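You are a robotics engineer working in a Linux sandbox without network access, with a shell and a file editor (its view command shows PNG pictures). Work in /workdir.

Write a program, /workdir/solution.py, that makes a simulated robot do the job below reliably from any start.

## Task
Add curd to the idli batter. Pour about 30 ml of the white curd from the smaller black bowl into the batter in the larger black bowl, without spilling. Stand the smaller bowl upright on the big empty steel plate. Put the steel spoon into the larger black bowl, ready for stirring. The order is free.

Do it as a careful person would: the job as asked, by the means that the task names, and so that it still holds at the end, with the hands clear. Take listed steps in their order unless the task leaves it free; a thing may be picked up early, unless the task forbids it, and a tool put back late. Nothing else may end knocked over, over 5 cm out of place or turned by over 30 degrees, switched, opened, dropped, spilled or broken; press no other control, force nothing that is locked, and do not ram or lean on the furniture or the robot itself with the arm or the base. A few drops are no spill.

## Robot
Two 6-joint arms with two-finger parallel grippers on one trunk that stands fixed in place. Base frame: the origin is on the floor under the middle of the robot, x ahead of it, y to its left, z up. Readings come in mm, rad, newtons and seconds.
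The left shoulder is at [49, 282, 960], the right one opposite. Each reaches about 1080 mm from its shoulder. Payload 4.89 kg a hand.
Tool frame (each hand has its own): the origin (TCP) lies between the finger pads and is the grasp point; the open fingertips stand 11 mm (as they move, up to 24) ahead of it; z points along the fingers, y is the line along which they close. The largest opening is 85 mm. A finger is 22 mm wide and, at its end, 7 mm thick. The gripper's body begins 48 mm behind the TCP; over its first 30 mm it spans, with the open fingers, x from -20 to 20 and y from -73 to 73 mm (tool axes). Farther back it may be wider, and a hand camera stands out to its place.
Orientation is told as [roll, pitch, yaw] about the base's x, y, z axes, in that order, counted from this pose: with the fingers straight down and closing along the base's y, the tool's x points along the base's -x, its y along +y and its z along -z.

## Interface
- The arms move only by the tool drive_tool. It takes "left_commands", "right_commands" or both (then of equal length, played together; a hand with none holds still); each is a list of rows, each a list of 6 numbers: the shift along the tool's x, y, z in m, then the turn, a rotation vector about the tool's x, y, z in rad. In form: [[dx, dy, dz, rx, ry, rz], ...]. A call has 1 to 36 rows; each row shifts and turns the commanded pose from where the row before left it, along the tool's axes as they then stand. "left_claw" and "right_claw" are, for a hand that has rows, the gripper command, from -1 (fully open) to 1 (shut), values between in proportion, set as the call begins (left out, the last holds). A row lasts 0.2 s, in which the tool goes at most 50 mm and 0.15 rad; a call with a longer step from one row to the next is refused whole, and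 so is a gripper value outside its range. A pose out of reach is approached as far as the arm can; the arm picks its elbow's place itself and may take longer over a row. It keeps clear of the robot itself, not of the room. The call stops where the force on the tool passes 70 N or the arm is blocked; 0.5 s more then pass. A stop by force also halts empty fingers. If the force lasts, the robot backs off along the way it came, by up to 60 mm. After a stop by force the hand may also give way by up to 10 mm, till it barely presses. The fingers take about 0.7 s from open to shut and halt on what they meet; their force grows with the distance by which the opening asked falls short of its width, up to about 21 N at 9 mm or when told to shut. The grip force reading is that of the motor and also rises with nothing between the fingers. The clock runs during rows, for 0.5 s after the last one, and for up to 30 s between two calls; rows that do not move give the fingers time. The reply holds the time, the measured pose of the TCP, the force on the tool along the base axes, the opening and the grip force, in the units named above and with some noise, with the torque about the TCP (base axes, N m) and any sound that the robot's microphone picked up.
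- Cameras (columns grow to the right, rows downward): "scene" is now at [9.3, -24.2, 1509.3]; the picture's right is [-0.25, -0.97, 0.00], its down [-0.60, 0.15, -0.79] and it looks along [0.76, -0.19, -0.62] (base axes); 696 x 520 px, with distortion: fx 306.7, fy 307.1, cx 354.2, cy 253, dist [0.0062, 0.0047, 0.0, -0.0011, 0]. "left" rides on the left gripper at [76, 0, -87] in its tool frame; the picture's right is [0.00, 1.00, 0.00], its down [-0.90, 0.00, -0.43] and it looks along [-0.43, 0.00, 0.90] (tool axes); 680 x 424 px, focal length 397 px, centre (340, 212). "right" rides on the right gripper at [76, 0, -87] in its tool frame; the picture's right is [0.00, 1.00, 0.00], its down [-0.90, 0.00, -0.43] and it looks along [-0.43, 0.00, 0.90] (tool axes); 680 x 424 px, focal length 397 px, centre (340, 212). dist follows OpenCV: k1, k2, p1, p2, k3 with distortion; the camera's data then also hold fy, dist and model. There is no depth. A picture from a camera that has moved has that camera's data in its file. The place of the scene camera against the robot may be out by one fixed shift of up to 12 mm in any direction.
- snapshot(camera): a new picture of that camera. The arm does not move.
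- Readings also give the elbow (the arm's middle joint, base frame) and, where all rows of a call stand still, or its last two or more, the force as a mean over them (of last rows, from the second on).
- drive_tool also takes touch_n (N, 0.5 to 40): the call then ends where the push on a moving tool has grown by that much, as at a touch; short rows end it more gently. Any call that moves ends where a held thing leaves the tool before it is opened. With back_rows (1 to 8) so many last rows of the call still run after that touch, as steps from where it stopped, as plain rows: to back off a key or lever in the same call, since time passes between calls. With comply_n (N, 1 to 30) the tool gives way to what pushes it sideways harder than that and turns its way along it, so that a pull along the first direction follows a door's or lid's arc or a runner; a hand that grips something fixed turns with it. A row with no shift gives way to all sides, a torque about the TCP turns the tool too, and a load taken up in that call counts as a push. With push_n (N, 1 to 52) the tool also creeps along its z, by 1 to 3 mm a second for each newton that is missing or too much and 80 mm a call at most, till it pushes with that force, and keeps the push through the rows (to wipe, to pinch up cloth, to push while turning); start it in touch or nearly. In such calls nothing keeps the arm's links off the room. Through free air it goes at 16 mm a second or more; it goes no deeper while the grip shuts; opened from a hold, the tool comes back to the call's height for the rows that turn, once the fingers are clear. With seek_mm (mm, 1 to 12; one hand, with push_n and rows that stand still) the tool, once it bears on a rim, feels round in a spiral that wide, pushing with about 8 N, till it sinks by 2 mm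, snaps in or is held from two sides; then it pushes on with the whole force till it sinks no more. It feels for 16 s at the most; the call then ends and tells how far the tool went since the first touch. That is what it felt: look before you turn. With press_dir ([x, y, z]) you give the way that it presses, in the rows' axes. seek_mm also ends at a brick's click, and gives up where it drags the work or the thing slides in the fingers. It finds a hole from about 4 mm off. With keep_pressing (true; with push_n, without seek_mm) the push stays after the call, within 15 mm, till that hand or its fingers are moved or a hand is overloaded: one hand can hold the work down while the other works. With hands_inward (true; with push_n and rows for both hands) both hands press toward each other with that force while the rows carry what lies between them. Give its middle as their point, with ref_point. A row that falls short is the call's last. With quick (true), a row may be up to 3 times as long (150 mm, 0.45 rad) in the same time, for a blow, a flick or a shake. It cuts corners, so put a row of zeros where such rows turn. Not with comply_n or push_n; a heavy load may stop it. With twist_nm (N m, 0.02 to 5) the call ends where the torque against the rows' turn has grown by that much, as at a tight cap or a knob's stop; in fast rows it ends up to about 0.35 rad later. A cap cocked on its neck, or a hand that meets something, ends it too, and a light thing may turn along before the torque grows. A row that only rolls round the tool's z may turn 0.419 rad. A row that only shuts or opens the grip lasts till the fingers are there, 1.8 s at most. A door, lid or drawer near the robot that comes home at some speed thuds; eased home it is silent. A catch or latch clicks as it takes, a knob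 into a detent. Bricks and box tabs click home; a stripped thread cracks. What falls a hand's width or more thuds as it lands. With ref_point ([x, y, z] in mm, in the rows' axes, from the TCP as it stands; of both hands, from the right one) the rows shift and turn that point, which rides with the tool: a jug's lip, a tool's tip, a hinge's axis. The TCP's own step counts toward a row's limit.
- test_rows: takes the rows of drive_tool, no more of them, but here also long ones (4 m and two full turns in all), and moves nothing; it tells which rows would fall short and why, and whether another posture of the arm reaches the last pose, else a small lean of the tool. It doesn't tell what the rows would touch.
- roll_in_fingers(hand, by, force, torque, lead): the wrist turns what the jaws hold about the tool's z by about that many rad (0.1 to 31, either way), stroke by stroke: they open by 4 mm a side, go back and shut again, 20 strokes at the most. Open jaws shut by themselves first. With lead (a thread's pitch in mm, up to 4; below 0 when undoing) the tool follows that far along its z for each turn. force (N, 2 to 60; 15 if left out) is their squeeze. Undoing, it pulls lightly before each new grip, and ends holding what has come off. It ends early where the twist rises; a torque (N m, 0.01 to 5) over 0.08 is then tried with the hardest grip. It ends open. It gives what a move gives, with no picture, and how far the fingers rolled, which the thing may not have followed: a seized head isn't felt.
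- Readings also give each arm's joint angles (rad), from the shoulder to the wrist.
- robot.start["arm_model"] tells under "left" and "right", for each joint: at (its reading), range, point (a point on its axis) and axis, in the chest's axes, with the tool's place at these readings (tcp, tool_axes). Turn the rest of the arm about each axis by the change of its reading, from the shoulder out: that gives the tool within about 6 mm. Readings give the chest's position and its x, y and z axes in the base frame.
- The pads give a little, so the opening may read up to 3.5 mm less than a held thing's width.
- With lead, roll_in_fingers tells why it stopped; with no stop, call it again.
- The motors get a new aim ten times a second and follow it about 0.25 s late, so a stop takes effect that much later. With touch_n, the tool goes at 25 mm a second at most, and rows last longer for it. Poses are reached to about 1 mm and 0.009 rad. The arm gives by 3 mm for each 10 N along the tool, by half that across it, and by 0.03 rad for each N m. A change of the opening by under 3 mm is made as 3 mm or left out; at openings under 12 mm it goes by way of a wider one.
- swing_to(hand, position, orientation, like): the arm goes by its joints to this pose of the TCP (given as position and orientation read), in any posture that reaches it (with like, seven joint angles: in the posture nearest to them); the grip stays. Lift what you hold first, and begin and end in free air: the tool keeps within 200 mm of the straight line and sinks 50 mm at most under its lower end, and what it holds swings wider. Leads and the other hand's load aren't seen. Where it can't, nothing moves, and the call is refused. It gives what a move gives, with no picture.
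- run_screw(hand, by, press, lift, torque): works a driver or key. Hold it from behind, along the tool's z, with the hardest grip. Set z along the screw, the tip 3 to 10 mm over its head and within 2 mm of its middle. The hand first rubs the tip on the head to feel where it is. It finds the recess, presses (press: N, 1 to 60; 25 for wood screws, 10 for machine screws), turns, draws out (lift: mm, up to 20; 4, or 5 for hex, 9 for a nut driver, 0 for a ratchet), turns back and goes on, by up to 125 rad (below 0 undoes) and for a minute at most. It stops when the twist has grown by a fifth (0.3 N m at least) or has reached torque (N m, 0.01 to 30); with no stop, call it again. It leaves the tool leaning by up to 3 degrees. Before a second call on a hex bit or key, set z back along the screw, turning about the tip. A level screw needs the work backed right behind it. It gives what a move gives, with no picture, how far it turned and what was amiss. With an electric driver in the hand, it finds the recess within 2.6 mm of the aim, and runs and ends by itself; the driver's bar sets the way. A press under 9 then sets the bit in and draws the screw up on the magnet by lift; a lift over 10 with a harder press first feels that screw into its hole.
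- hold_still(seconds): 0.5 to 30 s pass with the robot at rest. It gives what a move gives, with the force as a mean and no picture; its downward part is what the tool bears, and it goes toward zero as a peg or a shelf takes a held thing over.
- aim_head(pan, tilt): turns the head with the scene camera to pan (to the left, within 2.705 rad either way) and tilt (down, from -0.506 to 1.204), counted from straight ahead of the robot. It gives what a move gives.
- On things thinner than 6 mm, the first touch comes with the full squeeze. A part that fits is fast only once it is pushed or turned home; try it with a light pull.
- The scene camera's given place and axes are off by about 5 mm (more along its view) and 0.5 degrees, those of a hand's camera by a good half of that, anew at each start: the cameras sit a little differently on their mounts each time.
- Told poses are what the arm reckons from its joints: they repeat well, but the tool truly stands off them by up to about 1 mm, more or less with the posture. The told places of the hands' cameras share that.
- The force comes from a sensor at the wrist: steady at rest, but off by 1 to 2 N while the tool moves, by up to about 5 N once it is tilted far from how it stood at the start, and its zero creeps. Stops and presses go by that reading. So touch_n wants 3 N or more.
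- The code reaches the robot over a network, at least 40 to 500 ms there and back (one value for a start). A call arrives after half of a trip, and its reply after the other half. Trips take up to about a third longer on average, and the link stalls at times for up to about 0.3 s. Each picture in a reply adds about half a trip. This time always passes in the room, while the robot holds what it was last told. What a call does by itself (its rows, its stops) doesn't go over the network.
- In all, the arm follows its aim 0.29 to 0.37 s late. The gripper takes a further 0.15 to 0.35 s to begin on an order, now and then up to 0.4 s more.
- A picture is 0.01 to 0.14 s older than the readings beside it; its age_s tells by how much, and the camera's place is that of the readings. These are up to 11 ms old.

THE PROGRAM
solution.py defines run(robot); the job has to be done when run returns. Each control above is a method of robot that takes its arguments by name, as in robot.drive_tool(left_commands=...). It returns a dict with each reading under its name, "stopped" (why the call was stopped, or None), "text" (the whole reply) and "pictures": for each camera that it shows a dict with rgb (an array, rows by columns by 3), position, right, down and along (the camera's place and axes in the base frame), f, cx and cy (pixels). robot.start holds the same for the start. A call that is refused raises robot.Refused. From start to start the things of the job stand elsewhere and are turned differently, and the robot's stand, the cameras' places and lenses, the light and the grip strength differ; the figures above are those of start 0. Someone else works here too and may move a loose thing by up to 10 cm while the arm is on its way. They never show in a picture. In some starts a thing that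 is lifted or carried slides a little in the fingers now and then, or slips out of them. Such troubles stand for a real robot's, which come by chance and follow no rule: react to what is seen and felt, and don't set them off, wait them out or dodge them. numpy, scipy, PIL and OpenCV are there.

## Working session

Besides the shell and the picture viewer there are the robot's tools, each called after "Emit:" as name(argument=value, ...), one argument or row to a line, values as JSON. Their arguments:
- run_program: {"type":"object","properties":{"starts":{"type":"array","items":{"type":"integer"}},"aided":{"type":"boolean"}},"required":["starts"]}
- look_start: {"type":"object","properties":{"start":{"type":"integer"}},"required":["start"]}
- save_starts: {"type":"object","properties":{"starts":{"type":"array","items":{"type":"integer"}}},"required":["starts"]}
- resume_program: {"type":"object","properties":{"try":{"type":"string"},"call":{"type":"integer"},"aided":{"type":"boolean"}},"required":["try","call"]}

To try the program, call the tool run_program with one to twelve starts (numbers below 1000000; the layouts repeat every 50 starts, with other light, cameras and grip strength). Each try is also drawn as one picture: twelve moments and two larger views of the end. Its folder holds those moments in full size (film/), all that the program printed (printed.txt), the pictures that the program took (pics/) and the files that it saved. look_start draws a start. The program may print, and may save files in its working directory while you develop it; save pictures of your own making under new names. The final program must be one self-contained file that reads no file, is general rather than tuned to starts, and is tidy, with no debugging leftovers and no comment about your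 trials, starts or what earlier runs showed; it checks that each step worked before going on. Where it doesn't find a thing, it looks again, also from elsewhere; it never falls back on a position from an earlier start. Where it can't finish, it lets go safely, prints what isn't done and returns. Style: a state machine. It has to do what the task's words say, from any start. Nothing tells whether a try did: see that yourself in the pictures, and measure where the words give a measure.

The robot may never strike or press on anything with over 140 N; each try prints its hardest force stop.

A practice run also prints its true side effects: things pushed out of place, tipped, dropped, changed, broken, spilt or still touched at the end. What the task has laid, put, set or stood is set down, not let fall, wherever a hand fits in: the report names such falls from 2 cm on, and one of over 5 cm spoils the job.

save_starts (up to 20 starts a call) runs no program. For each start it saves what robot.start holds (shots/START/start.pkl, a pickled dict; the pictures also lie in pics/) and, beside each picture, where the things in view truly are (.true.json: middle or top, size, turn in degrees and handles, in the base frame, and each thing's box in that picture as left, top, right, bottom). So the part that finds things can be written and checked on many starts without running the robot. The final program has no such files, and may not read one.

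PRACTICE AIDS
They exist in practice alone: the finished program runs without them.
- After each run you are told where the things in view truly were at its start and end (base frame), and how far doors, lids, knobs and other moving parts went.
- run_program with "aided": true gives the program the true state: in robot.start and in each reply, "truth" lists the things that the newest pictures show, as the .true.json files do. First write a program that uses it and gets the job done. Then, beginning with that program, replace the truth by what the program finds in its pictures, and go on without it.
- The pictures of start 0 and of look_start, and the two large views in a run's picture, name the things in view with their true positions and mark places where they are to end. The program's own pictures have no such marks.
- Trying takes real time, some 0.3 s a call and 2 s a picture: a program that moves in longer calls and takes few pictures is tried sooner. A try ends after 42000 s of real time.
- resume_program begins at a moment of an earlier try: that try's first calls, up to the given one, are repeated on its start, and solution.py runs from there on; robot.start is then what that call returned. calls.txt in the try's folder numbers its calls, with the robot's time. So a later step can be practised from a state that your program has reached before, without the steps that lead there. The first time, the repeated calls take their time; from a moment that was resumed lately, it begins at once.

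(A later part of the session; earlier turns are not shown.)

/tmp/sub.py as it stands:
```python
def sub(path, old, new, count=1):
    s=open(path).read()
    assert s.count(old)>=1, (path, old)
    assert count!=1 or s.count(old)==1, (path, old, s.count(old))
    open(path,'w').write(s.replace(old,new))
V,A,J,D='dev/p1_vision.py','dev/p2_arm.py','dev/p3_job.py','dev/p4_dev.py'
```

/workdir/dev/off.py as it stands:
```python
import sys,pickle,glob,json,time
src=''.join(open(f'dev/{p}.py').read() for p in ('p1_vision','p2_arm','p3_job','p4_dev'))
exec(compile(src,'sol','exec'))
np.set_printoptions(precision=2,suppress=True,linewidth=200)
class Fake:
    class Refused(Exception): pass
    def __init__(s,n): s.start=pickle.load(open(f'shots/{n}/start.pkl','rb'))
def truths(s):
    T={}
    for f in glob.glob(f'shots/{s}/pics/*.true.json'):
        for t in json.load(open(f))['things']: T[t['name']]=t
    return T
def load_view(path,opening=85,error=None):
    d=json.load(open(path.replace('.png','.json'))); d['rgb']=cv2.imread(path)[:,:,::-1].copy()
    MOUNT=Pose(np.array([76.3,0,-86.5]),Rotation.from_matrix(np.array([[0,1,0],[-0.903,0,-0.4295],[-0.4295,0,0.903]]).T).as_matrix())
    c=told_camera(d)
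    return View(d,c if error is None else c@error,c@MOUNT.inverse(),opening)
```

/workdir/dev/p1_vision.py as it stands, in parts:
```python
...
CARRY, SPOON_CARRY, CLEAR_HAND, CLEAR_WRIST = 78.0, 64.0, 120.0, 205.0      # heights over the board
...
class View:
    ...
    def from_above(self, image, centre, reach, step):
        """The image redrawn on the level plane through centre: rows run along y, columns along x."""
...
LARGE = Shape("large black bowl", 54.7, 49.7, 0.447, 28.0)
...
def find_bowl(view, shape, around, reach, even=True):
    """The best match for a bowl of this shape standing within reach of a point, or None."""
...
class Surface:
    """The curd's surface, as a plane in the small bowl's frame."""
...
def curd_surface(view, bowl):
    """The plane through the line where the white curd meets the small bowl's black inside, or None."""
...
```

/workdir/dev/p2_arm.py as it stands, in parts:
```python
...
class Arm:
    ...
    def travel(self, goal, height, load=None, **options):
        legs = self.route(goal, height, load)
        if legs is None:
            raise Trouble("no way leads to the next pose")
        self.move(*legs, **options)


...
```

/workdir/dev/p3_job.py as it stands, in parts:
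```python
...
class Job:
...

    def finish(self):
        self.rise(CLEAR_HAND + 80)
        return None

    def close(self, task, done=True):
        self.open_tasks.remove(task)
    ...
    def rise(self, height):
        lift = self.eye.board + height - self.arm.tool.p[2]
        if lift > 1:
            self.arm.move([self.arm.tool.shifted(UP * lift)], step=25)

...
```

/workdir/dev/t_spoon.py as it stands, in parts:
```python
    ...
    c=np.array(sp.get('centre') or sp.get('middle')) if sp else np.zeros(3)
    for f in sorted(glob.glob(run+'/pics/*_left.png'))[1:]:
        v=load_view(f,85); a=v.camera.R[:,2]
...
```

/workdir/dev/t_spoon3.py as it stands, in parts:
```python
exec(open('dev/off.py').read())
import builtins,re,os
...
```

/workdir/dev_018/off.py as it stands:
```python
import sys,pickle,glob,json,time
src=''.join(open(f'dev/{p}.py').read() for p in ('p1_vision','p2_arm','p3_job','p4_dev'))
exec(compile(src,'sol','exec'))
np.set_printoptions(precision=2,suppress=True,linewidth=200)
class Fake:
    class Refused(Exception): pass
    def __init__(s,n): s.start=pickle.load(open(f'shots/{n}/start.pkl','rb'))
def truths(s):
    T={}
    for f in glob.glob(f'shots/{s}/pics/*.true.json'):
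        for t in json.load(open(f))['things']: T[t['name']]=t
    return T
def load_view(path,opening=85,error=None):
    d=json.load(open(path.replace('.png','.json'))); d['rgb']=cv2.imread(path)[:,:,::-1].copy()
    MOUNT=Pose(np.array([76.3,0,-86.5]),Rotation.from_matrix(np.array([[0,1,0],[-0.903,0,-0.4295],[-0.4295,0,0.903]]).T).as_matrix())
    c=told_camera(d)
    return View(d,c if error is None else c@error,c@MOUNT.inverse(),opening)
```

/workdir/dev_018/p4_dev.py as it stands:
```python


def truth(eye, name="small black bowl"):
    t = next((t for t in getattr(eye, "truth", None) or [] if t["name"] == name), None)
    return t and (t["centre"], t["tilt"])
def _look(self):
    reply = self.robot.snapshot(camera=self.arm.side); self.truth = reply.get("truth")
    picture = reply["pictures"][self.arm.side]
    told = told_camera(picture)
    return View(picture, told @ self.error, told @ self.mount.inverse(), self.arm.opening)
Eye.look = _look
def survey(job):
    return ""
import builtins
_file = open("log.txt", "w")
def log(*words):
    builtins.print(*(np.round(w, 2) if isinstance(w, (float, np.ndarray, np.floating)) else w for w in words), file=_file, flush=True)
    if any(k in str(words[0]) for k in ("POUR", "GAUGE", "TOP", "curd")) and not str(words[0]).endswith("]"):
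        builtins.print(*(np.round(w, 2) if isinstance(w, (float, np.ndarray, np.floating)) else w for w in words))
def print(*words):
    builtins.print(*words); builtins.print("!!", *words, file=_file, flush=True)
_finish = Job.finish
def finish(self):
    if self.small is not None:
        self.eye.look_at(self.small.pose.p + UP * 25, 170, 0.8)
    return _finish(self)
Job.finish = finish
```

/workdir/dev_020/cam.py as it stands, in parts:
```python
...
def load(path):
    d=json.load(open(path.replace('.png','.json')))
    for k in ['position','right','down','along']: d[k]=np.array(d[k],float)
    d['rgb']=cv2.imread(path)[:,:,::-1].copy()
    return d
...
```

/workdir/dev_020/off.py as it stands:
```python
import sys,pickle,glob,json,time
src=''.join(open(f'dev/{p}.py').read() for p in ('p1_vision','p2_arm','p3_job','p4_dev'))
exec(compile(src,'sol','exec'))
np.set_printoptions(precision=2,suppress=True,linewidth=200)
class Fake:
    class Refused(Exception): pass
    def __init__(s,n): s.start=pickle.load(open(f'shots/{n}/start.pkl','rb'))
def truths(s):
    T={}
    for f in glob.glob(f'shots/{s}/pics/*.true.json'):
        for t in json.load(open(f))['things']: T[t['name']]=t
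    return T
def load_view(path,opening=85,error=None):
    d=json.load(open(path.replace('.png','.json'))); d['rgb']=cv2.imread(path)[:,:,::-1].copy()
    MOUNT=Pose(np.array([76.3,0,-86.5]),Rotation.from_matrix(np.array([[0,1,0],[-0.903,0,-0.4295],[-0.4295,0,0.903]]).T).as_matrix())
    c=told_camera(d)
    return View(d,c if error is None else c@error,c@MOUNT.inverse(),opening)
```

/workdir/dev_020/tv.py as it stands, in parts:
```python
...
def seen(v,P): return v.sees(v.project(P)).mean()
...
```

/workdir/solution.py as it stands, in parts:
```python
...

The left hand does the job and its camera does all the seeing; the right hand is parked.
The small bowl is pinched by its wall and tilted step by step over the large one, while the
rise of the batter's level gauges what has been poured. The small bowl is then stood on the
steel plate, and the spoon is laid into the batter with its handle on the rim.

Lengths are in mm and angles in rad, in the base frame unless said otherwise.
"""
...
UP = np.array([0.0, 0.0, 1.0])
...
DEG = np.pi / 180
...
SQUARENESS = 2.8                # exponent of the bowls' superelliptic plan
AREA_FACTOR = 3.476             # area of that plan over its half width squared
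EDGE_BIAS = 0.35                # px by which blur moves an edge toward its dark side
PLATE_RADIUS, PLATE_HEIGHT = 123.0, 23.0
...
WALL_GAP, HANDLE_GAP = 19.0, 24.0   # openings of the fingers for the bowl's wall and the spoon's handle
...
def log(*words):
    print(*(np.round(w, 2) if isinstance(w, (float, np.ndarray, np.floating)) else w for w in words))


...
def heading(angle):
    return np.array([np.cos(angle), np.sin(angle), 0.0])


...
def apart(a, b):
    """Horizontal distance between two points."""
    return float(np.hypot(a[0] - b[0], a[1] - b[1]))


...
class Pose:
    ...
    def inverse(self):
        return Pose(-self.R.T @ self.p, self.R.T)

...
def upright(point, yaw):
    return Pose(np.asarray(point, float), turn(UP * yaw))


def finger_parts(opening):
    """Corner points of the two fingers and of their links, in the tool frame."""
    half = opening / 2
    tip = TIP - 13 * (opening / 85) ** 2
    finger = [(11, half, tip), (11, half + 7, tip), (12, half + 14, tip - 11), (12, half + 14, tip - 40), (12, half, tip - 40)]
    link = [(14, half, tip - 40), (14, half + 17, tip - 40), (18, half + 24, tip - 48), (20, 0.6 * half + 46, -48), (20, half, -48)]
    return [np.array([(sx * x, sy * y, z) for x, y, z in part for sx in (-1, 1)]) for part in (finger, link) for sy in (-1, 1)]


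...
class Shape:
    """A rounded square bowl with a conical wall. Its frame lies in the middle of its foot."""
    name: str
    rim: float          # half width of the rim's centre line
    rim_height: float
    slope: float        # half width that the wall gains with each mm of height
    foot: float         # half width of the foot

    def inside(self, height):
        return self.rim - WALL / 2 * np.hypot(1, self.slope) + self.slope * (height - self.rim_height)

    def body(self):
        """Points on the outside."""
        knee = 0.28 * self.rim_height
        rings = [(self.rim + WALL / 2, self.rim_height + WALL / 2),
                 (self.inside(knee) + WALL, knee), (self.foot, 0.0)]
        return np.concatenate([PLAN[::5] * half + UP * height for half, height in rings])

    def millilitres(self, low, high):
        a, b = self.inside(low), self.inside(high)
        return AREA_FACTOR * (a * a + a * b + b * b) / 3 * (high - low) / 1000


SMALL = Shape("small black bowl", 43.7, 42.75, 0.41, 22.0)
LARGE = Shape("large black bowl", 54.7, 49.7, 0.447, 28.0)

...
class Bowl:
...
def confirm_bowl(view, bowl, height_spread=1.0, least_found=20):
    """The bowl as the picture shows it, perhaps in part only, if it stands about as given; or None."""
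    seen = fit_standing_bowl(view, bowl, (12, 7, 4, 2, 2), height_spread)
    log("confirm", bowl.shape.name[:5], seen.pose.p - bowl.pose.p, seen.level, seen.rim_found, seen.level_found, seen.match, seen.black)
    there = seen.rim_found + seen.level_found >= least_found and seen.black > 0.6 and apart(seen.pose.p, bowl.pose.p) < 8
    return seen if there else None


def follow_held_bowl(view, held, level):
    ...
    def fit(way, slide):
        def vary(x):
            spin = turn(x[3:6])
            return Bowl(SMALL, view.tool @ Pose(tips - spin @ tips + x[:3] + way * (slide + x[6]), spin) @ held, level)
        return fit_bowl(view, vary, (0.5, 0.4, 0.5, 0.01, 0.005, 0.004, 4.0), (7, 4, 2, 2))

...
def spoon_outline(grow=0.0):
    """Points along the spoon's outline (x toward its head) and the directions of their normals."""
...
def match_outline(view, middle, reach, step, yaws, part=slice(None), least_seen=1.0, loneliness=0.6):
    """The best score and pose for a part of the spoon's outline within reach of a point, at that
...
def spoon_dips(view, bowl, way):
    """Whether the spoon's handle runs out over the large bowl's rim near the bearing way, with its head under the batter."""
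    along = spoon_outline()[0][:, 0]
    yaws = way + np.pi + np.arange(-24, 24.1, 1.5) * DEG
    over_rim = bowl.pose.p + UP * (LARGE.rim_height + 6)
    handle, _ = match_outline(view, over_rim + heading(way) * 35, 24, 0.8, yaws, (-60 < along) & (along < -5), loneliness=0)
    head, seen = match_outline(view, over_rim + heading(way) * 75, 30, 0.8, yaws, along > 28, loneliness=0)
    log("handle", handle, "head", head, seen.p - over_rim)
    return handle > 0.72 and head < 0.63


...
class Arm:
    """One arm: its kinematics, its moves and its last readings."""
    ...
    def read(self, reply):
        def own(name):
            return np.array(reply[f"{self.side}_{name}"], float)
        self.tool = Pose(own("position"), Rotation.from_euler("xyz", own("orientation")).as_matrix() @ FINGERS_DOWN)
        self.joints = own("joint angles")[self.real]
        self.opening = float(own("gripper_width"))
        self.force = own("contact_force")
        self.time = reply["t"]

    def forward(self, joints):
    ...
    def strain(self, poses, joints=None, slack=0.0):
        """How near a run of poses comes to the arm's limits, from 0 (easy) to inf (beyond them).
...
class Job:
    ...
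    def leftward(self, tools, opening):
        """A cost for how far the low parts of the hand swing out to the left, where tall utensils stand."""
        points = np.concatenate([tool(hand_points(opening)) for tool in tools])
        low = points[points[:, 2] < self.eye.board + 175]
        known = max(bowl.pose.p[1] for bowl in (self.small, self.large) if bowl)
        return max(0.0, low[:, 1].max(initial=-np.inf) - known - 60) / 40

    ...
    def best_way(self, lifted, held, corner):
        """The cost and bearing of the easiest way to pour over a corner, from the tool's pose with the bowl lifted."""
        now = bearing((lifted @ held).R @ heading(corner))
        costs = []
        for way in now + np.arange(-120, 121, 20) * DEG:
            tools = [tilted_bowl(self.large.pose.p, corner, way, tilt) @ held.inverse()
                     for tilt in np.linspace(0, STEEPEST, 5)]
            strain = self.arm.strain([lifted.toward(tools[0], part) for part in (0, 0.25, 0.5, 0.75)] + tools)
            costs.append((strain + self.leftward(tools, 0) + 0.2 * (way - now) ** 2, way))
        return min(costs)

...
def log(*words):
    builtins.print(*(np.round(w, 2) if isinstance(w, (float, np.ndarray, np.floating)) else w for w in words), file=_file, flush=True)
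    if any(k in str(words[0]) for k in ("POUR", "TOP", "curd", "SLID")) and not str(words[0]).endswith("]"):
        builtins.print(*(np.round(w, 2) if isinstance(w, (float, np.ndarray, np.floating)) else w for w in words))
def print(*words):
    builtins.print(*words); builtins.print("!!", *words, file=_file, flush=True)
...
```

```bash
cd /workdir && cp -r dev dev_023 && python3 - <<'E'
exec(open('/tmp/sub.py').read())
sub(V,'''The left hand does the job and its camera does all the seeing; the right hand is parked.
The small bowl is pinched by its wall and tilted step by step over the large one, while the
rise of the batter's level gauges what has been poured. The small bowl is then stood on the
steel plate, and the spoon is laid into the batter with its handle on the rim.
''','''The left hand does the job and its camera does all the seeing; the right hand is parked.
The camera measures how much curd there is. The small bowl is pinched by its wall and tilted
over the large one to the angle at which it keeps all but 30 ml, and is then stood on the steel
plate. There the rest is measured, and more is poured if too little went over. Last, the spoon
is laid into the batter with its handle on the rim.
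''')
sub(V,'''AREA_FACTOR = 3.476             # area of that plan over its half width squared
''','')
sub(V,'''
    def millilitres(self, low, high):
        a, b = self.inside(low), self.inside(high)
        return AREA_FACTOR * (a * a + a * b + b * b) / 3 * (high - low) / 1000
''','')
sub(V,'''    head, seen = match_outline(view, over_rim + heading(way) * 75''','''    head, _ = match_outline(view, over_rim + heading(way) * 75''')
sub(V,'''log("handle", handle, "head", head, seen.p - over_rim)''','''log("handle", handle, "head", head)''')
sub(V,'''    name: str
''','')
sub(V,'Shape("small black bowl", ','Shape(')
sub(V,'Shape("large black bowl", ','Shape(')
sub(V,'bowl.shape.name[:5]','"small" if bowl.shape == SMALL else "large"')
sub(A,'bowl.shape.name[:5]','"small" if bowl.shape == SMALL else "large"')
sub(A,'''        self.force = own("contact_force")
        self.time = reply["t"]
''','')
open(D,'a').write('''
def _ml(self, low, high):
    a, b = self.inside(low), self.inside(high)
    return 3.476 * (a * a + a * b + b * b) / 3 * (high - low) / 1000
Shape.millilitres = _ml
_read = Arm.read
def read(self, reply):
    _read(self, reply)
    self.force, self.time = np.array(reply[f"{self.side}_contact_force"]), reply["t"]
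Arm.read = read
''')
E
cat > dev/final.py <<'E'
import re,ast,collections
s=''.join(open(f'/workdir/dev/{p}.py').read() for p in ('p1_vision','p2_arm','p3_job'))
s=re.sub(r'def log\(\*words\):\n.*\n\n\n','',s)
s=re.sub(r'(?m)^ *log\(.*\)\n','',s)
assert 'log(' not in s.replace('np.log(','') and 'peek' not in s and 'truth' not in s
open('/workdir/solution.py','w').write(s)
t=ast.parse(s)
words=collections.Counter(re.findall(r'[A-Za-z_]\w*',re.sub(r'""".*?"""|#[^\n]*','',s,flags=re.S)))
for n in ast.walk(t):
    if isinstance(n,(ast.FunctionDef,ast.ClassDef)) and words[n.name]<2 and not n.name.startswith('__'): print('unused',n.name)
    if isinstance(n,ast.Name) and isinstance(n.ctx,ast.Store) and words[n.id]<2: print('unused',n.id)
    if isinstance(n,ast.FunctionDef):
        st={x.id for x in ast.walk(n) if isinstance(x,ast.Name) and isinstance(x.ctx,ast.Store)}|{a.arg for a in n.args.args}
        ld={x.id for x in ast.walk(n) if isinstance(x,ast.Name) and isinstance(x.ctx,ast.Load)}
        if st-ld-{'_','self'}: print(n.name,'never reads',st-ld-{'_','self'})
at=lambda c:{x.attr for x in ast.walk(t) if isinstance(x,ast.Attribute) and isinstance(x.ctx,c)}
print('attributes never read',at(ast.Store)-at(ast.Load),'| lines',s.count('\n'),'| longest',max(map(len,s.split('\n'))))
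E
python3 dev/final.py; awk 'length>120{print FILENAME": "FNR": "length}' solution.py
```

```text
attributes never read set() | lines 1389 | longest 132
solution.py: 124: 127
solution.py: 125: 132
solution.py: 126: 127
solution.py: 374: 121
solution.py: 552: 125
solution.py: 556: 124
solution.py: 729: 121
solution.py: 1254: 122
solution.py: 1307: 122
```

```bash
cd /workdir && python3 - <<'E'
exec(open('/tmp/sub.py').read())
sub(V,'''    finger = [(11, half, tip), (11, half + 7, tip), (12, half + 14, tip - 11), (12, half + 14, tip - 40), (12, half, tip - 40)]
    link = [(14, half, tip - 40), (14, half + 17, tip - 40), (18, half + 24, tip - 48), (20, 0.6 * half + 46, -48), (20, half, -48)]
    return [np.array([(sx * x, sy * y, z) for x, y, z in part for sx in (-1, 1)]) for part in (finger, link) for sy in (-1, 1)]
''','''    base = tip - 40
    finger = [(11, half, tip), (11, half + 7, tip), (12, half + 14, tip - 11), (12, half + 14, base), (12, half, base)]
    link = [(14, half, base), (14, half + 17, base), (18, half + 24, base - 8),
            (20, 0.6 * half + 46, -48), (20, half, -48)]
    return [np.array([(sx * x, sy * y, z) for x, y, z in part for sx in (-1, 1)])
            for part in (finger, link) for sy in (-1, 1)]
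''')
sub(V,'''            return Bowl(SMALL, view.tool @ Pose(tips - spin @ tips + x[:3] + way * (slide + x[6]), spin) @ held, level)
''','''            return Bowl(SMALL, view.tool @ Pose(tips - spin @ tips + x[:3] + way * (slide + x[6]), spin) @ held, level)
''')
E
python3 dev/final.py; awk 'length>120{print FNR": "$0}' solution.py
```

```text
attributes never read set() | lines 1392 | longest 125
377:     there = seen.rim_found + seen.level_found >= least_found and seen.black > 0.6 and apart(seen.pose.p, bowl.pose.p) < 8
555:     """Whether the spoon's handle runs out over the large bowl's rim near the bearing way, with its head under the batter."""
559:     handle, _ = match_outline(view, over_rim + heading(way) * 35, 24, 0.8, yaws, (-60 < along) & (along < -5), loneliness=0)
732:         """Looks at a point, as steeply as the arm can unless slanted, and with the hand near this yaw; or gives None."""
1257:         cost, yaw = min((self.arm.strain([upright(place + UP * height, yaw) @ self.held.inverse() for height in (170, 0)])
1310:             costs.append((self.arm.strain(tools) + self.leftward(tools, HANDLE_GAP) + low_camera + abs(way - np.pi), way))
```

```bash
cd /workdir && python3 - <<'E'
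exec(open('/tmp/sub.py').read())
sub(V,'''    there = seen.rim_found + seen.level_found >= least_found and seen.black > 0.6 and apart(seen.pose.p, bowl.pose.p) < 8
    return seen if there else None
''','''    clear = seen.rim_found + seen.level_found >= least_found and seen.black > 0.6
    return seen if clear and apart(seen.pose.p, bowl.pose.p) < 8 else None
''')
sub(V,'''    """Whether the spoon's handle runs out over the large bowl's rim near the bearing way, with its head under the batter."""
    along = spoon_outline()[0][:, 0]
''','''    """Whether the spoon's handle runs out over the large bowl's rim near the bearing way, with
    its head under the batter."""
    along = spoon_outline()[0][:, 0]
    handle_part, head_part = (-60 < along) & (along < -5), along > 28
''')
sub(V,"yaws, (-60 < along) & (along < -5), loneliness=0)","yaws, handle_part, loneliness=0)")
sub(V,"yaws, along > 28, loneliness=0)","yaws, head_part, loneliness=0)")
sub(A,'''        """Looks at a point, as steeply as the arm can unless slanted, and with the hand near this yaw; or gives None."""''','''        """A view of a point, as steep as the arm allows unless slanted, with the hand near this yaw; or None."""''')
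sub(J,'''        cost, yaw = min((self.arm.strain([upright(place + UP * height, yaw) @ self.held.inverse() for height in (170, 0)])
                         + 0.2 * abs(yaw - now), yaw) for yaw in now + np.arange(-150, 151, 30) * DEG)
        if cost == np.inf:
''','''        costs = []
        for yaw in now + np.arange(-150, 151, 30) * DEG:
            tools = [upright(place + UP * height, yaw) @ self.held.inverse() for height in (170, 0)]
            costs.append((self.arm.strain(tools) + 0.2 * abs(yaw - now), yaw))
        cost, yaw = min(costs)
        if cost == np.inf:
''')
sub(J,'''            costs.append((self.arm.strain(tools) + self.leftward(tools, HANDLE_GAP) + low_camera + abs(way - np.pi), way))
''','''            cost = self.arm.strain(tools) + self.leftward(tools, HANDLE_GAP) + low_camera + abs(way - np.pi)
            costs.append((cost, way))
''')
E
python3 dev/final.py; awk 'length>120{print FNR": "$0}' solution.py; python3 -c "import solution"; sed -n 1,75p solution.py
```

```text
attributes never read set() | lines 1398 | longest 119
"""Add curd to the idli batter.

The left hand does the job and its camera does all the seeing; the right hand is parked.
The camera measures how much curd there is. The small bowl is pinched by its wall and tilted
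over the large one to the angle at which it keeps all but 30 ml, and is then stood on the steel
plate. There the rest is measured, and more is poured if too little went over. Last, the spoon
is laid into the batter with its handle on the rim.

Lengths are in mm and angles in rad, in the base frame unless said otherwise.
"""
import copy
import itertools
from collections import Counter
from dataclasses import dataclass, replace

import cv2
import numpy as np
from scipy import ndimage
from scipy.spatial.transform import Rotation

UP = np.array([0.0, 0.0, 1.0])
FINGERS_DOWN = np.diag([-1.0, 1.0, -1.0])
DEG = np.pi / 180

TIP = 24.0                      # the nearly shut fingertips stand so far ahead of the TCP
WALL = 2.6                      # thickness of a bowl's wall
SQUARENESS = 2.8                # exponent of the bowls' superelliptic plan
EDGE_BIAS = 0.35                # px by which blur moves an edge toward its dark side
PLATE_RADIUS, PLATE_HEIGHT = 123.0, 23.0
SPOON_OUTLINE = np.array([(-66, 3), (-59, 5), (-35, 5.1), (-10, 4.4), (12, 3.7), (30, 6),
                          (34, 9.8), (40, 12.5), (48, 13.5), (56, 12), (62, 8.5), (66, 2)])
SPOON_HEIGHT = 4.0
BOARD_GUESS = 870.0             # rough height of the board; the camera measures it

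LEAST_AMOUNT, MOST_AMOUNT = 24.0, 40.0      # ml that pass as about 30
POUR_AIMS = (30.0, 30.0, 35.0)  # ml in all that the first pour and each further one aim at
# Curd stops flowing with so many ml left in the small bowl at these tilts (degrees).
THICK_KEEPS = np.array([(42, 95.0), (50, 78.0), (54.5, 70.0), (58, 64.0), (64, 56.0), (72, 47.5), (82, 39.0)])
RUNNY_KEEPS = np.array([(33, 80.0), (38.5, 63.5), (41, 57.0), (48, 41.0), (55.5, 27.5)])
TEST_TILT, STEEPEST = 30 * DEG, 82 * DEG
RUNNY_SLANT = 16 * DEG          # at the test tilt, only runny curd lies more slanted in its bowl
BULGE = 5.5                     # ml that a thick heap holds beyond the plane through its edge
POUR_GAP = 14.0                 # between the small bowl's underside and the large bowl's rim
LOOK_LIFT = 20.0
WALL_GAP, HANDLE_GAP = 19.0, 24.0   # openings of the fingers for the bowl's wall and the spoon's handle
GRIP_DEPTHS = (14.0, 22.0)      # of the fingertips on the bowl's wall, as the curd allows
SAFE_DEPTH, LEAST_DEPTH = 12.0, 8.0     # with less, the grip is renewed before a carry, and before a pour
BACK_OFF = 45.0
HANDLE_PLACES = (-14.0, -5.0, -23.0)    # for the grip along the spoon, in the order tried
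SPOON_PAST_MIDDLE, SPOON_TIP_HEIGHT, SPOON_OVER_RIM = 12.0, 7.0, 15.0
CARRY, SPOON_CARRY, CLEAR_HAND, CLEAR_WRIST = 78.0, 64.0, 120.0, 205.0      # heights over the board
LEAST_ELBOW = 0.15              # bend that keeps some reach in hand
MOST_VISITS = 7

PARKING = (340.0, -480.0, 1250.0)
FAR_BOARD, NEAR_BOARD, PLATE_SIDE = (800, 190), (610, 150), (620, -170)
WHOLE_BOARD = [(600, 100), (780, 200), (620, -200), (800, -50), (560, 280), (880, 250), (500, -50)]

POUR = "pouring about 30 ml of curd into the batter"
STAND = "standing the small bowl on the steel plate"
MEASURE = "making sure of the amount poured"
LAY = "putting the spoon into the large bowl"


# ---------------------------------------------------------------- geometry

def turn(vector):
    """The rotation matrix of a rotation vector."""
    return cv2.Rodrigues(np.asarray(vector, float))[0]


def turn_vector(matrix):
    return Rotation.from_matrix(matrix).as_rotvec()
```

Emit:
run_program(
  starts=[20,21,22,23,24,25],
  aided=false,
)

```text
start 20: the program ran to its end; ended at 152 s after 66 calls; force stops 0; side effects: none; picture: runs/024_start20/film.png
truly, at the start (base frame, mm): small black bowl middle [880.0, 253.0, 890.0], turned -4.0 degrees; large black bowl middle [840.0, 122.0, 894.0], turned -93.0 degrees; large steel plate middle [675.0, -190.0, 880.0], turned -90.0 degrees; steel spoon middle [637.0, 216.0, 872.0], turned -168.0 degrees; long spoon middle [693.0, 364.0, 880.0], turned -142.0 degrees; drink stirrer middle [698.0, 369.0, 884.0], turned 179.0 degrees; long spoon middle [693.0, 418.0, 880.0], turned 152.0 degrees; long spoon middle [698.0, 394.0, 870.0], turned -163.0 degrees; long spoon middle [692.0, 448.0, 880.0], turned 164.0 degrees; long spoon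 middle [741.0, 369.0, 875.0], turned -21.0 degrees; drink stirrer middle [752.0, 418.0, 898.0], turned 11.0 degrees; long spoon middle [702.0, 433.0, 861.0], turned -161.0 degrees; long spoon middle [742.0, 398.0, 874.0], turned -29.0 degrees; long spoon middle [747.0, 456.0, 880.0], turned 28.0 degrees; green chilli middle [805.0, -86.0, 891.0], turned 83.0 degrees; cutlery caddy middle [720.0, 428.0, 834.0], turned -90.0 degrees
truly, at the end (base frame, mm): small black bowl middle [674.0, -192.0, 894.0], turned -44.0 degrees; large black bowl middle [840.0, 122.0, 894.0], turned -93.0 degrees; large steel plate middle [675.0, -190.0, 880.0], turned -90.0 degrees; steel spoon middle [826.0, 94.0, 906.0], turned 64.0 degrees; red bowl middle [775.0, 17.0, 888.0], turned -90.0 degrees; clay bowl middle [962.0, 29.0, 897.0], turned -90.0 degrees; green chilli middle [826.0, -85.0, 890.0], turned -85.0 degrees; green chilli middle [805.0, -86.0, 891.0], turned 83.0 degrees; yellow dish middle [812.0, -89.0, 881.0], turned -90.0 degrees; drink stirrer middle [752.0, 418.0, 898.0], turned 11.0 degrees; beetroot idli middle [1084.0, -42.0, 910.0]; beetroot idli middle [1126.0, 18.0, 910.0]; oil bowl middle [967.0, -131.0, 900.0], turned 82.0 degrees; pink tumbler middle [985.0, 352.0, 819.0], turned -90.0 degrees; idli stand middle [1135.0, -33.0, 926.0], turned -90.0 degrees; white plate middle [1215.0, 147.0, 944.0], turned -90.0 degrees
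About 32 ml of curd have been poured.
finish: the left hand did not get where it should (it fell short)

start 21: the program ran to its end; ended at 157 s after 77 calls; force stops 0; side effects: none; picture: runs/024_start21/film.png
truly, at the start (base frame, mm): small black bowl middle [831.0, 244.0, 890.0], turned 94.0 degrees; large black bowl middle [596.0, 15.0, 894.0], turned -76.0 degrees; large steel plate middle [625.0, -190.0, 880.0], turned -90.0 degrees; steel spoon middle [573.0, 173.0, 872.0], turned -121.0 degrees; long spoon middle [643.0, 364.0, 880.0], turned -142.0 degrees; drink stirrer middle [648.0, 369.0, 884.0], turned 179.0 degrees; long spoon middle [643.0, 418.0, 880.0], turned 152.0 degrees; long spoon middle [648.0, 394.0, 870.0], turned -163.0 degrees; green chilli middle [755.0, -86.0, 891.0], turned 83.0 degrees; long spoon middle [642.0, 448.0, 880.0], turned 164.0 degrees; green chilli middle [762.0, -98.0, 884.0], turned 176.0 degrees; green chilli middle [752.0, -88.0, 876.0], turned 93.0 degrees; long spoon middle [691.0, 369.0, 875.0], turned -21.0 degrees; green chilli middle [763.0, -76.0, 882.0], turned -5.0 degrees; yellow dish middle [762.0, -89.0, 881.0], turned -90.0 degrees; green chilli middle [776.0, -85.0, 890.0], turned -85.0 degrees
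truly, at the end (base frame, mm): small black bowl middle [628.0, -190.0, 894.0], turned 54.0 degrees; large black bowl middle [596.0, 15.0, 894.0], turned -76.0 degrees; large steel plate middle [625.0, -190.0, 880.0], turned -90.0 degrees; steel spoon middle [559.0, 0.0, 910.0], turned 21.0 degrees; red bowl middle [725.0, 17.0, 888.0], turned -90.0 degrees; green chilli middle [755.0, -86.0, 891.0], turned 83.0 degrees; green chilli middle [763.0, -76.0, 882.0], turned -5.0 degrees; green chilli middle [752.0, -88.0, 876.0], turned 93.0 degrees; green chilli middle [776.0, -85.0, 890.0], turned -85.0 degrees; yellow dish middle [762.0, -89.0, 881.0], turned -90.0 degrees; green chilli middle [762.0, -98.0, 884.0], turned 176.0 degrees; green chilli middle [761.0, -88.0, 876.0], turned 90.0 degrees; green chilli middle [772.0, -89.0, 876.0], turned 90.0 degrees; clay bowl middle [912.0, 29.0, 897.0], turned -90.0 degrees; long spoon middle [643.0, 364.0, 880.0], turned -142.0 degrees; drink stirrer middle [648.0, 369.0, 884.0], turned 179.0 degrees
About 29 ml of curd have been poured.
grip_spoon: the spoon is not under the fingers

start 22: the program ran to its end; ended at 199 s after 83 calls; force stops 0; side effects: none; picture: runs/024_start22/film.png
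truly, at the start (base frame, mm): small black bowl middle [935.0, 233.0, 890.0], turned -86.0 degrees; large black bowl middle [782.0, 183.0, 894.0], turned -13.0 degrees; large steel plate middle [675.0, -190.0, 880.0], turned -90.0 degrees; steel spoon middle [617.0, 173.0, 872.0], turned -68.0 degrees; long spoon middle [693.0, 364.0, 880.0], turned -142.0 degrees; drink stirrer middle [698.0, 369.0, 884.0], turned 179.0 degrees; long spoon middle [693.0, 418.0, 880.0], turned 152.0 degrees; long spoon middle [698.0, 394.0, 870.0], turned -163.0 degrees; long spoon middle [692.0, 448.0, 880.0], turned 164.0 degrees; long spoon middle [702.0, 433.0, 861.0], turned -161.0 degrees; long spoon middle [741.0, 369.0, 875.0], turned -21.0 degrees; drink stirrer middle [752.0, 418.0, 898.0], turned 11.0 degrees; green chilli middle [805.0, -86.0, 891.0], turned 83.0 degrees; long spoon middle [742.0, 398.0, 874.0], turned -29.0 degrees; green chilli middle [802.0, -88.0, 876.0], turned 93.0 degrees; green chilli middle [812.0, -98.0, 884.0], turned 176.0 degrees
truly, at the end (base frame, mm): small black bowl middle [680.0, -188.0, 894.0], turned -156.0 degrees; large black bowl middle [782.0, 183.0, 894.0], turned -13.0 degrees; large steel plate middle [675.0, -190.0, 880.0], turned -90.0 degrees; steel spoon middle [746.0, 160.0, 910.0], turned 32.0 degrees; long spoon middle [741.0, 369.0, 875.0], turned -21.0 degrees; long spoon middle [693.0, 364.0, 880.0], turned -142.0 degrees; red bowl middle [775.0, 17.0, 888.0], turned -90.0 degrees; long spoon middle [742.0, 398.0, 874.0], turned -29.0 degrees; drink stirrer middle [698.0, 369.0, 884.0], turned 179.0 degrees; drink stirrer middle [752.0, 418.0, 898.0], turned 11.0 degrees; long spoon middle [698.0, 394.0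, 870.0], turned -163.0 degrees; clay bowl middle [962.0, 29.0, 897.0], turned -90.0 degrees; long spoon middle [693.0, 418.0, 880.0], turned 152.0 degrees; long spoon middle [747.0, 456.0, 880.0], turned 28.0 degrees; long spoon middle [702.0, 433.0, 861.0], turned -161.0 degrees; long spoon middle [692.0, 448.0, 880.0], turned 164.0 degrees
About 31 ml of curd have been poured.
lay_spoon: the left hand did not get where it should (stopped in row 7 (left hand): the held thing left the tool; the commanded pose is now the measured one)

start 23: the program ran to its end; ended at 164 s after 75 calls; force stops 0; side effects: none; picture: runs/024_start23/film.png
truly, at the start (base frame, mm): small black bowl middle [859.0, 162.0, 890.0], turned -88.0 degrees; large black bowl middle [682.0, 199.0, 894.0], turned -19.0 degrees; large steel plate middle [575.0, -190.0, 880.0], turned -90.0 degrees; steel spoon middle [533.0, 154.0, 872.0], turned -129.0 degrees; long spoon middle [593.0, 364.0, 880.0], turned -142.0 degrees; drink stirrer middle [598.0, 369.0, 884.0], turned 179.0 degrees; long spoon middle [598.0, 394.0, 870.0], turned -163.0 degrees; long spoon middle [593.0, 418.0, 880.0], turned 152.0 degrees; long spoon middle [641.0, 369.0, 875.0], turned -21.0 degrees; long spoon middle [592.0, 448.0, 880.0], turned 164.0 degrees; drink stirrer middle [652.0, 418.0, 898.0], turned 11.0 degrees; long spoon middle [642.0, 398.0, 874.0], turned -29.0 degrees; long spoon middle [602.0, 433.0, 861.0], turned -161.0 degrees; long spoon middle [647.0, 456.0, 880.0], turned 28.0 degrees; cutlery caddy middle [620.0, 428.0, 834.0], turned -90.0 degrees; small spoon middle [597.0, 480.0, 823.0], turned -179.0 degrees
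truly, at the end (base frame, mm): small black bowl middle [577.0, -199.0, 894.0], turned -108.0 degrees; large black bowl middle [682.0, 199.0, 894.0], turned -19.0 degrees; large steel plate middle [575.0, -190.0, 880.0], turned -90.0 degrees; steel spoon middle [640.0, 195.0, 910.0], turned 5.0 degrees; long spoon middle [641.0, 369.0, 875.0], turned -21.0 degrees; long spoon middle [593.0, 364.0, 880.0], turned -142.0 degrees; long spoon middle [642.0, 398.0, 874.0], turned -29.0 degrees; drink stirrer middle [598.0, 369.0, 884.0], turned 179.0 degrees; drink stirrer middle [652.0, 418.0, 898.0], turned 11.0 degrees; red bowl middle [675.0, 17.0, 888.0], turned -90.0 degrees; long spoon middle [598.0, 394.0, 870.0], turned -163.0 degrees; long spoon middle [593.0, 418.0, 880.0], turned 152.0 degrees; long spoon middle [647.0, 456.0, 880.0], turned 28.0 degrees; clay bowl middle [862.0, 29.0, 897.0], turned -90.0 degrees; long spoon middle [602.0, 433.0, 861.0], turned -161.0 degrees; long spoon middle [592.0, 448.0, 880.0], turned 164.0 degrees
About 25 ml of curd have been poured.
grip_spoon: the spoon is not under the fingers

start 24: the program ran to its end; ended at 149 s after 75 calls; force stops 0; side effects: none; picture: runs/024_start24/film.png
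truly, at the start (base frame, mm): small black bowl middle [903.0, 247.0, 890.0], turned 7.0 degrees; large black bowl middle [790.0, 122.0, 894.0], turned -93.0 degrees; large steel plate middle [625.0, -190.0, 880.0], turned -90.0 degrees; steel spoon middle [632.0, 236.0, 872.0], turned 7.0 degrees; long spoon middle [643.0, 364.0, 880.0], turned -142.0 degrees; drink stirrer middle [648.0, 369.0, 884.0], turned 179.0 degrees; long spoon middle [643.0, 418.0, 880.0], turned 152.0 degrees; long spoon middle [648.0, 394.0, 870.0], turned -163.0 degrees; long spoon middle [642.0, 448.0, 880.0], turned 164.0 degrees; drink stirrer middle [702.0, 418.0, 898.0], turned 11.0 degrees; long spoon middle [652.0, 433.0, 861.0], turned -161.0 degrees; long spoon middle [691.0, 369.0, 875.0], turned -21.0 degrees; long spoon middle [692.0, 398.0, 874.0], turned -29.0 degrees; long spoon middle [697.0, 456.0, 880.0], turned 28.0 degrees; green chilli middle [755.0, -86.0, 891.0], turned 83.0 degrees; green chilli middle [762.0, -98.0, 884.0], turned 176.0 degrees
truly, at the end (base frame, mm): small black bowl middle [629.0, -190.0, 894.0], turned -52.0 degrees; large black bowl middle [790.0, 122.0, 894.0], turned -93.0 degrees; large steel plate middle [625.0, -190.0, 880.0], turned -90.0 degrees; steel spoon middle [768.0, 82.0, 912.0], turned 60.0 degrees; red bowl middle [725.0, 17.0, 888.0], turned -90.0 degrees; clay bowl middle [912.0, 29.0, 897.0], turned -90.0 degrees; green chilli middle [776.0, -85.0, 890.0], turned -85.0 degrees; green chilli middle [763.0, -76.0, 882.0], turned -5.0 degrees; green chilli middle [755.0, -86.0, 891.0], turned 83.0 degrees; long spoon middle [691.0, 369.0, 875.0], turned -21.0 degrees; yellow dish middle [762.0, -89.0, 881.0], turned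 -90.0 degrees; green chilli middle [761.0, -88.0, 876.0], turned 90.0 degrees; green chilli middle [762.0, -98.0, 884.0], turned 176.0 degrees; green chilli middle [752.0, -88.0, 876.0], turned 93.0 degrees; long spoon middle [643.0, 364.0, 880.0], turned -142.0 degrees; long spoon middle [692.0, 398.0, 874.0], turned -29.0 degrees
About 30 ml of curd have been poured.
grip_spoon: the spoon is not under the fingers

start 25: the program ran to its end; ended at 159 s after 65 calls; force stops 0; side effects: none; picture: runs/024_start25/film.png
truly, at the start (base frame, mm): small black bowl middle [935.0, 233.0, 890.0], turned -86.0 degrees; large black bowl middle [815.0, 173.0, 894.0], turned 86.0 degrees; large steel plate middle [675.0, -190.0, 880.0], turned -90.0 degrees; steel spoon middle [605.0, 206.0, 872.0], turned -84.0 degrees; long spoon middle [693.0, 364.0, 880.0], turned -142.0 degrees; drink stirrer middle [698.0, 369.0, 884.0], turned 179.0 degrees; long spoon middle [693.0, 418.0, 880.0], turned 152.0 degrees; long spoon middle [698.0, 394.0, 870.0], turned -163.0 degrees; long spoon middle [692.0, 448.0, 880.0], turned 164.0 degrees; long spoon middle [741.0, 369.0, 875.0], turned -21.0 degrees; long spoon middle [702.0, 433.0, 861.0], turned -161.0 degrees; drink stirrer middle [752.0, 418.0, 898.0], turned 11.0 degrees; long spoon middle [742.0, 398.0, 874.0], turned -29.0 degrees; long spoon middle [747.0, 456.0, 880.0], turned 28.0 degrees
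truly, at the end (base frame, mm): small black bowl middle [674.0, -188.0, 894.0], turned -126.0 degrees; large black bowl middle [815.0, 173.0, 894.0], turned 86.0 degrees; large steel plate middle [675.0, -190.0, 880.0], turned -90.0 degrees; steel spoon middle [795.0, 134.0, 911.0], turned 61.0 degrees; long spoon middle [741.0, 369.0, 875.0], turned -21.0 degrees; red bowl middle [775.0, 17.0, 888.0], turned -90.0 degrees; long spoon middle [693.0, 364.0, 880.0], turned -142.0 degrees; long spoon middle [742.0, 398.0, 874.0], turned -29.0 degrees; drink stirrer middle [698.0, 369.0, 884.0], turned 179.0 degrees; clay bowl middle [962.0, 29.0, 897.0], turned -90.0 degrees; long spoon middle [698.0, 394.0, 870.0], turned -163.0 degrees; long spoon middle [693.0, 418.0, 880.0], turned 152.0 degrees; long spoon middle [702.0, 433.0, 861.0], turned -161.0 degrees; green chilli middle [826.0, -85.0, 890.0], turned -85.0 degrees; long spoon middle [692.0, 448.0, 880.0], turned 164.0 degrees; green chilli middle [805.0, -86.0, 891.0], turned 83.0 degrees
About 29 ml of curd have been poured.
```

```bash
cd /workdir && cat > dev/t_audit.py <<'E'
exec(open('dev/off.py').read())
import builtins,re,os
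P=builtins.print; log=lambda *w: None
rows=[]
def crop(v,f,c,txt):
    img,_,_=v.from_above(v.rgb,c,75,0.62); im=(img[:,:,::-1]*255).astype(np.uint8).copy()
    cv2.putText(im,txt,(3,14),0,.45,(0,0,0),3); cv2.putText(im,txt,(3,14),0,.45,(0,255,255),1); return cv2.resize(im,(240,240))
for run in sys.argv[1:]:
    L=[];S=[];R=[]
    for f in sorted(glob.glob(run+'/pics/*_left.png'))[1:]:
        v=load_view(f,85); a=v.camera.R[:,2]
        if a[2]>-0.7: continue
        d=(898-v.camera.p[2])/a[2]; at=v.camera.p+a*d; at[2]=868
        if abs(d-215)>7: continue
        b=find_bowl(v,LARGE,at,25)
        if b and b.rim_found>70: L.append((f,v,b)); continue
        if at[1]>-60:
            b=find_bowl(v,SMALL,at,25)
            if b and b.rim_found>70: S.append((f,v,b))
        else:
            b=find_bowl(v,SMALL,at,25,even=False)
            if b: R.append((f,v,b,curd_surface(v,b)))
    c0=Surface(S[0][2].level,np.zeros(2)).millilitres; s=R[-1][3]
    after=[x for x in L if x[0]>R[-1][0]]
    g=LARGE.millilitres(L[0][2].level,after[0][2].level)
    P(run,f'curd {c0:.0f} left(plane) {s.millilitres:.0f} slant {s.slant/DEG:.0f} diff {c0-s.millilitres:.1f} batter rise {g:.1f}')
    T=lambda x,t: crop(x[1],x[0],x[2].pose.p+UP*38,t)
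    rows.append(np.hstack([T(S[0],run[5:]+f' {c0:.0f}ml'),T(R[-1],'curd after'),T(L[0],'batter before'),T(after[0],f'after {g:.0f}'),T(after[-1],'end')]))
cv2.imwrite('m.png',np.vstack(rows))
E
python3 dev/t_audit.py runs/024_start2*
```

```text
runs/024_start20 curd 86 left(plane) 48 slant 34 diff 37.5 batter rise 33.8
runs/024_start21 curd 92 left(plane) 62 slant 6 diff 29.5 batter rise 32.2
runs/024_start22 curd 77 left(plane) 41 slant 37 diff 36.0 batter rise 14.5
runs/024_start23 curd 94 left(plane) 64 slant 29 diff 30.4 batter rise 14.2
runs/024_start24 curd 92 left(plane) 56 slant 31 diff 36.0 batter rise 13.9
runs/024_start25 curd 79 left(plane) 44 slant 34 diff 35.0 batter rise 14.0
```

View /workdir/m.png

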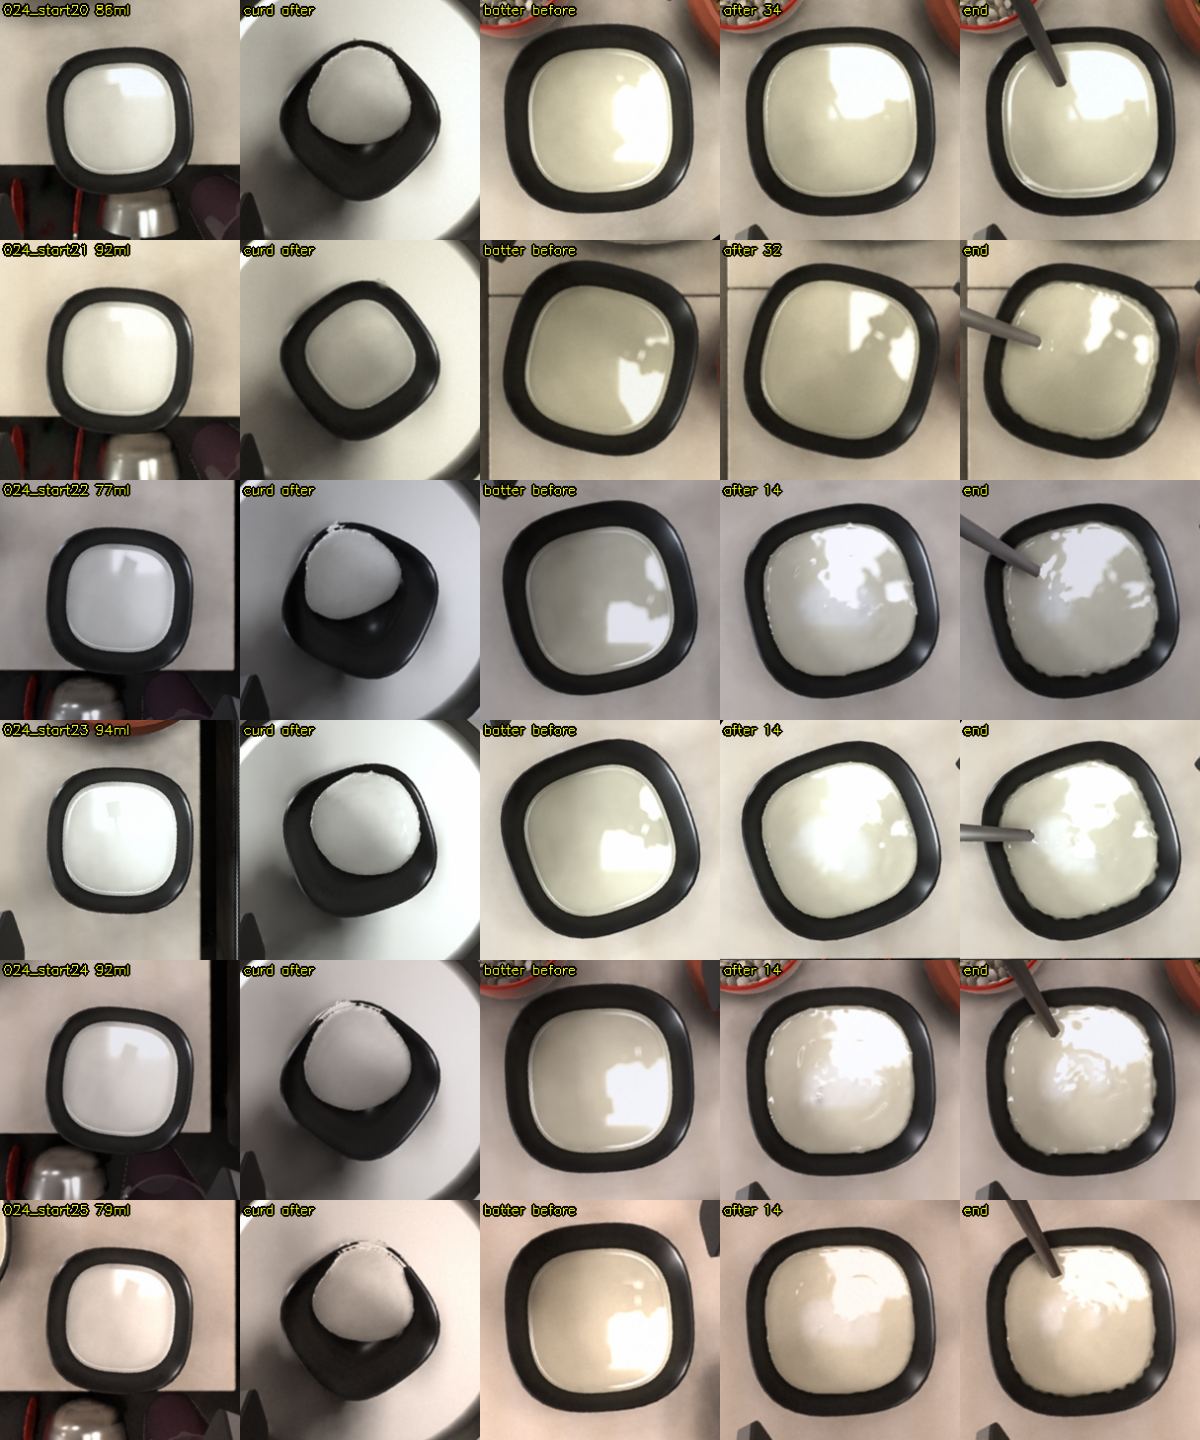

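```bash
cd /workdir && python3 - <<'E'
exec(open('/tmp/sub.py').read())
sub(J,'''    def finish(self):
        self.rise(CLEAR_HAND + 80)
        return None
''','''    def finish(self):
        """Takes the hand back up to where it began."""
        self.arm.travel(self.arm.rest_tool, self.eye.board + CLEAR_HAND)
        return None
''')
E
python3 dev/final.py; for s in 20 21 22 23 24 25; do python3 - $s <<'E'
import sys,json
d=json.load(open(f'/workdir/runs/024_start{sys.argv[1]}/pics/000_left.json')); print(d['position'])
E
done; for s in 0 1 2 3 4 5 6 7 8 9 10 11 12 13 14 15 16 17 18 19 50 51 52 53 54 55; do python3 -c "
import pickle;d=pickle.load(open('shots/$s/start.pkl','rb'));print(d['left_position'],end=' ')"; done
```

```text
attributes never read set() | lines 1399 | longest 119
[486.4, 292.8, 1248.5]
[415.1, 270.5, 1282.3]
[399.9, 295.9, 1274.7]
[409.7, 280.1, 1251.1]
[437.6, 346.1, 1274.5]
[414.2, 272.2, 1273.9]
[546.2, 246.9, 1181.0] [429.1, 201.6, 1243.6] [542.2, 475.7, 1218.8] [497.4, 258.7, 1185.1] [484.3, 381.7, 1214.2] [480.5, 288.1, 1198.0] [474.8, 298.6, 1232.6] [468.4, 308.2, 1231.1] [545.8, 460.5, 1208.9] [516.6, 390.2, 1220.8] [476.8, 294.5, 1234.9] [487.2, 277.3, 1192.4] [492.1, 268.2, 1190.5] [420.1, 222.1, 1251.1] [492.4, 268.4, 1248.9] [551.1, 347.9, 1169.9] [489.2, 274.5, 1251.5] [430.0, 359.5, 1251.7] [503.8, 322.8, 1181.5] [473.8, 299.9, 1217.2] [491.3, 269.3, 1232.5] [564.6, 395.0, 1168.9] [495.5, 410.0, 1169.4] [494.6, 263.3, 1241.3] [500.3, 445.9, 1173.7] [500.8, 253.0, 1186.4] 
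```

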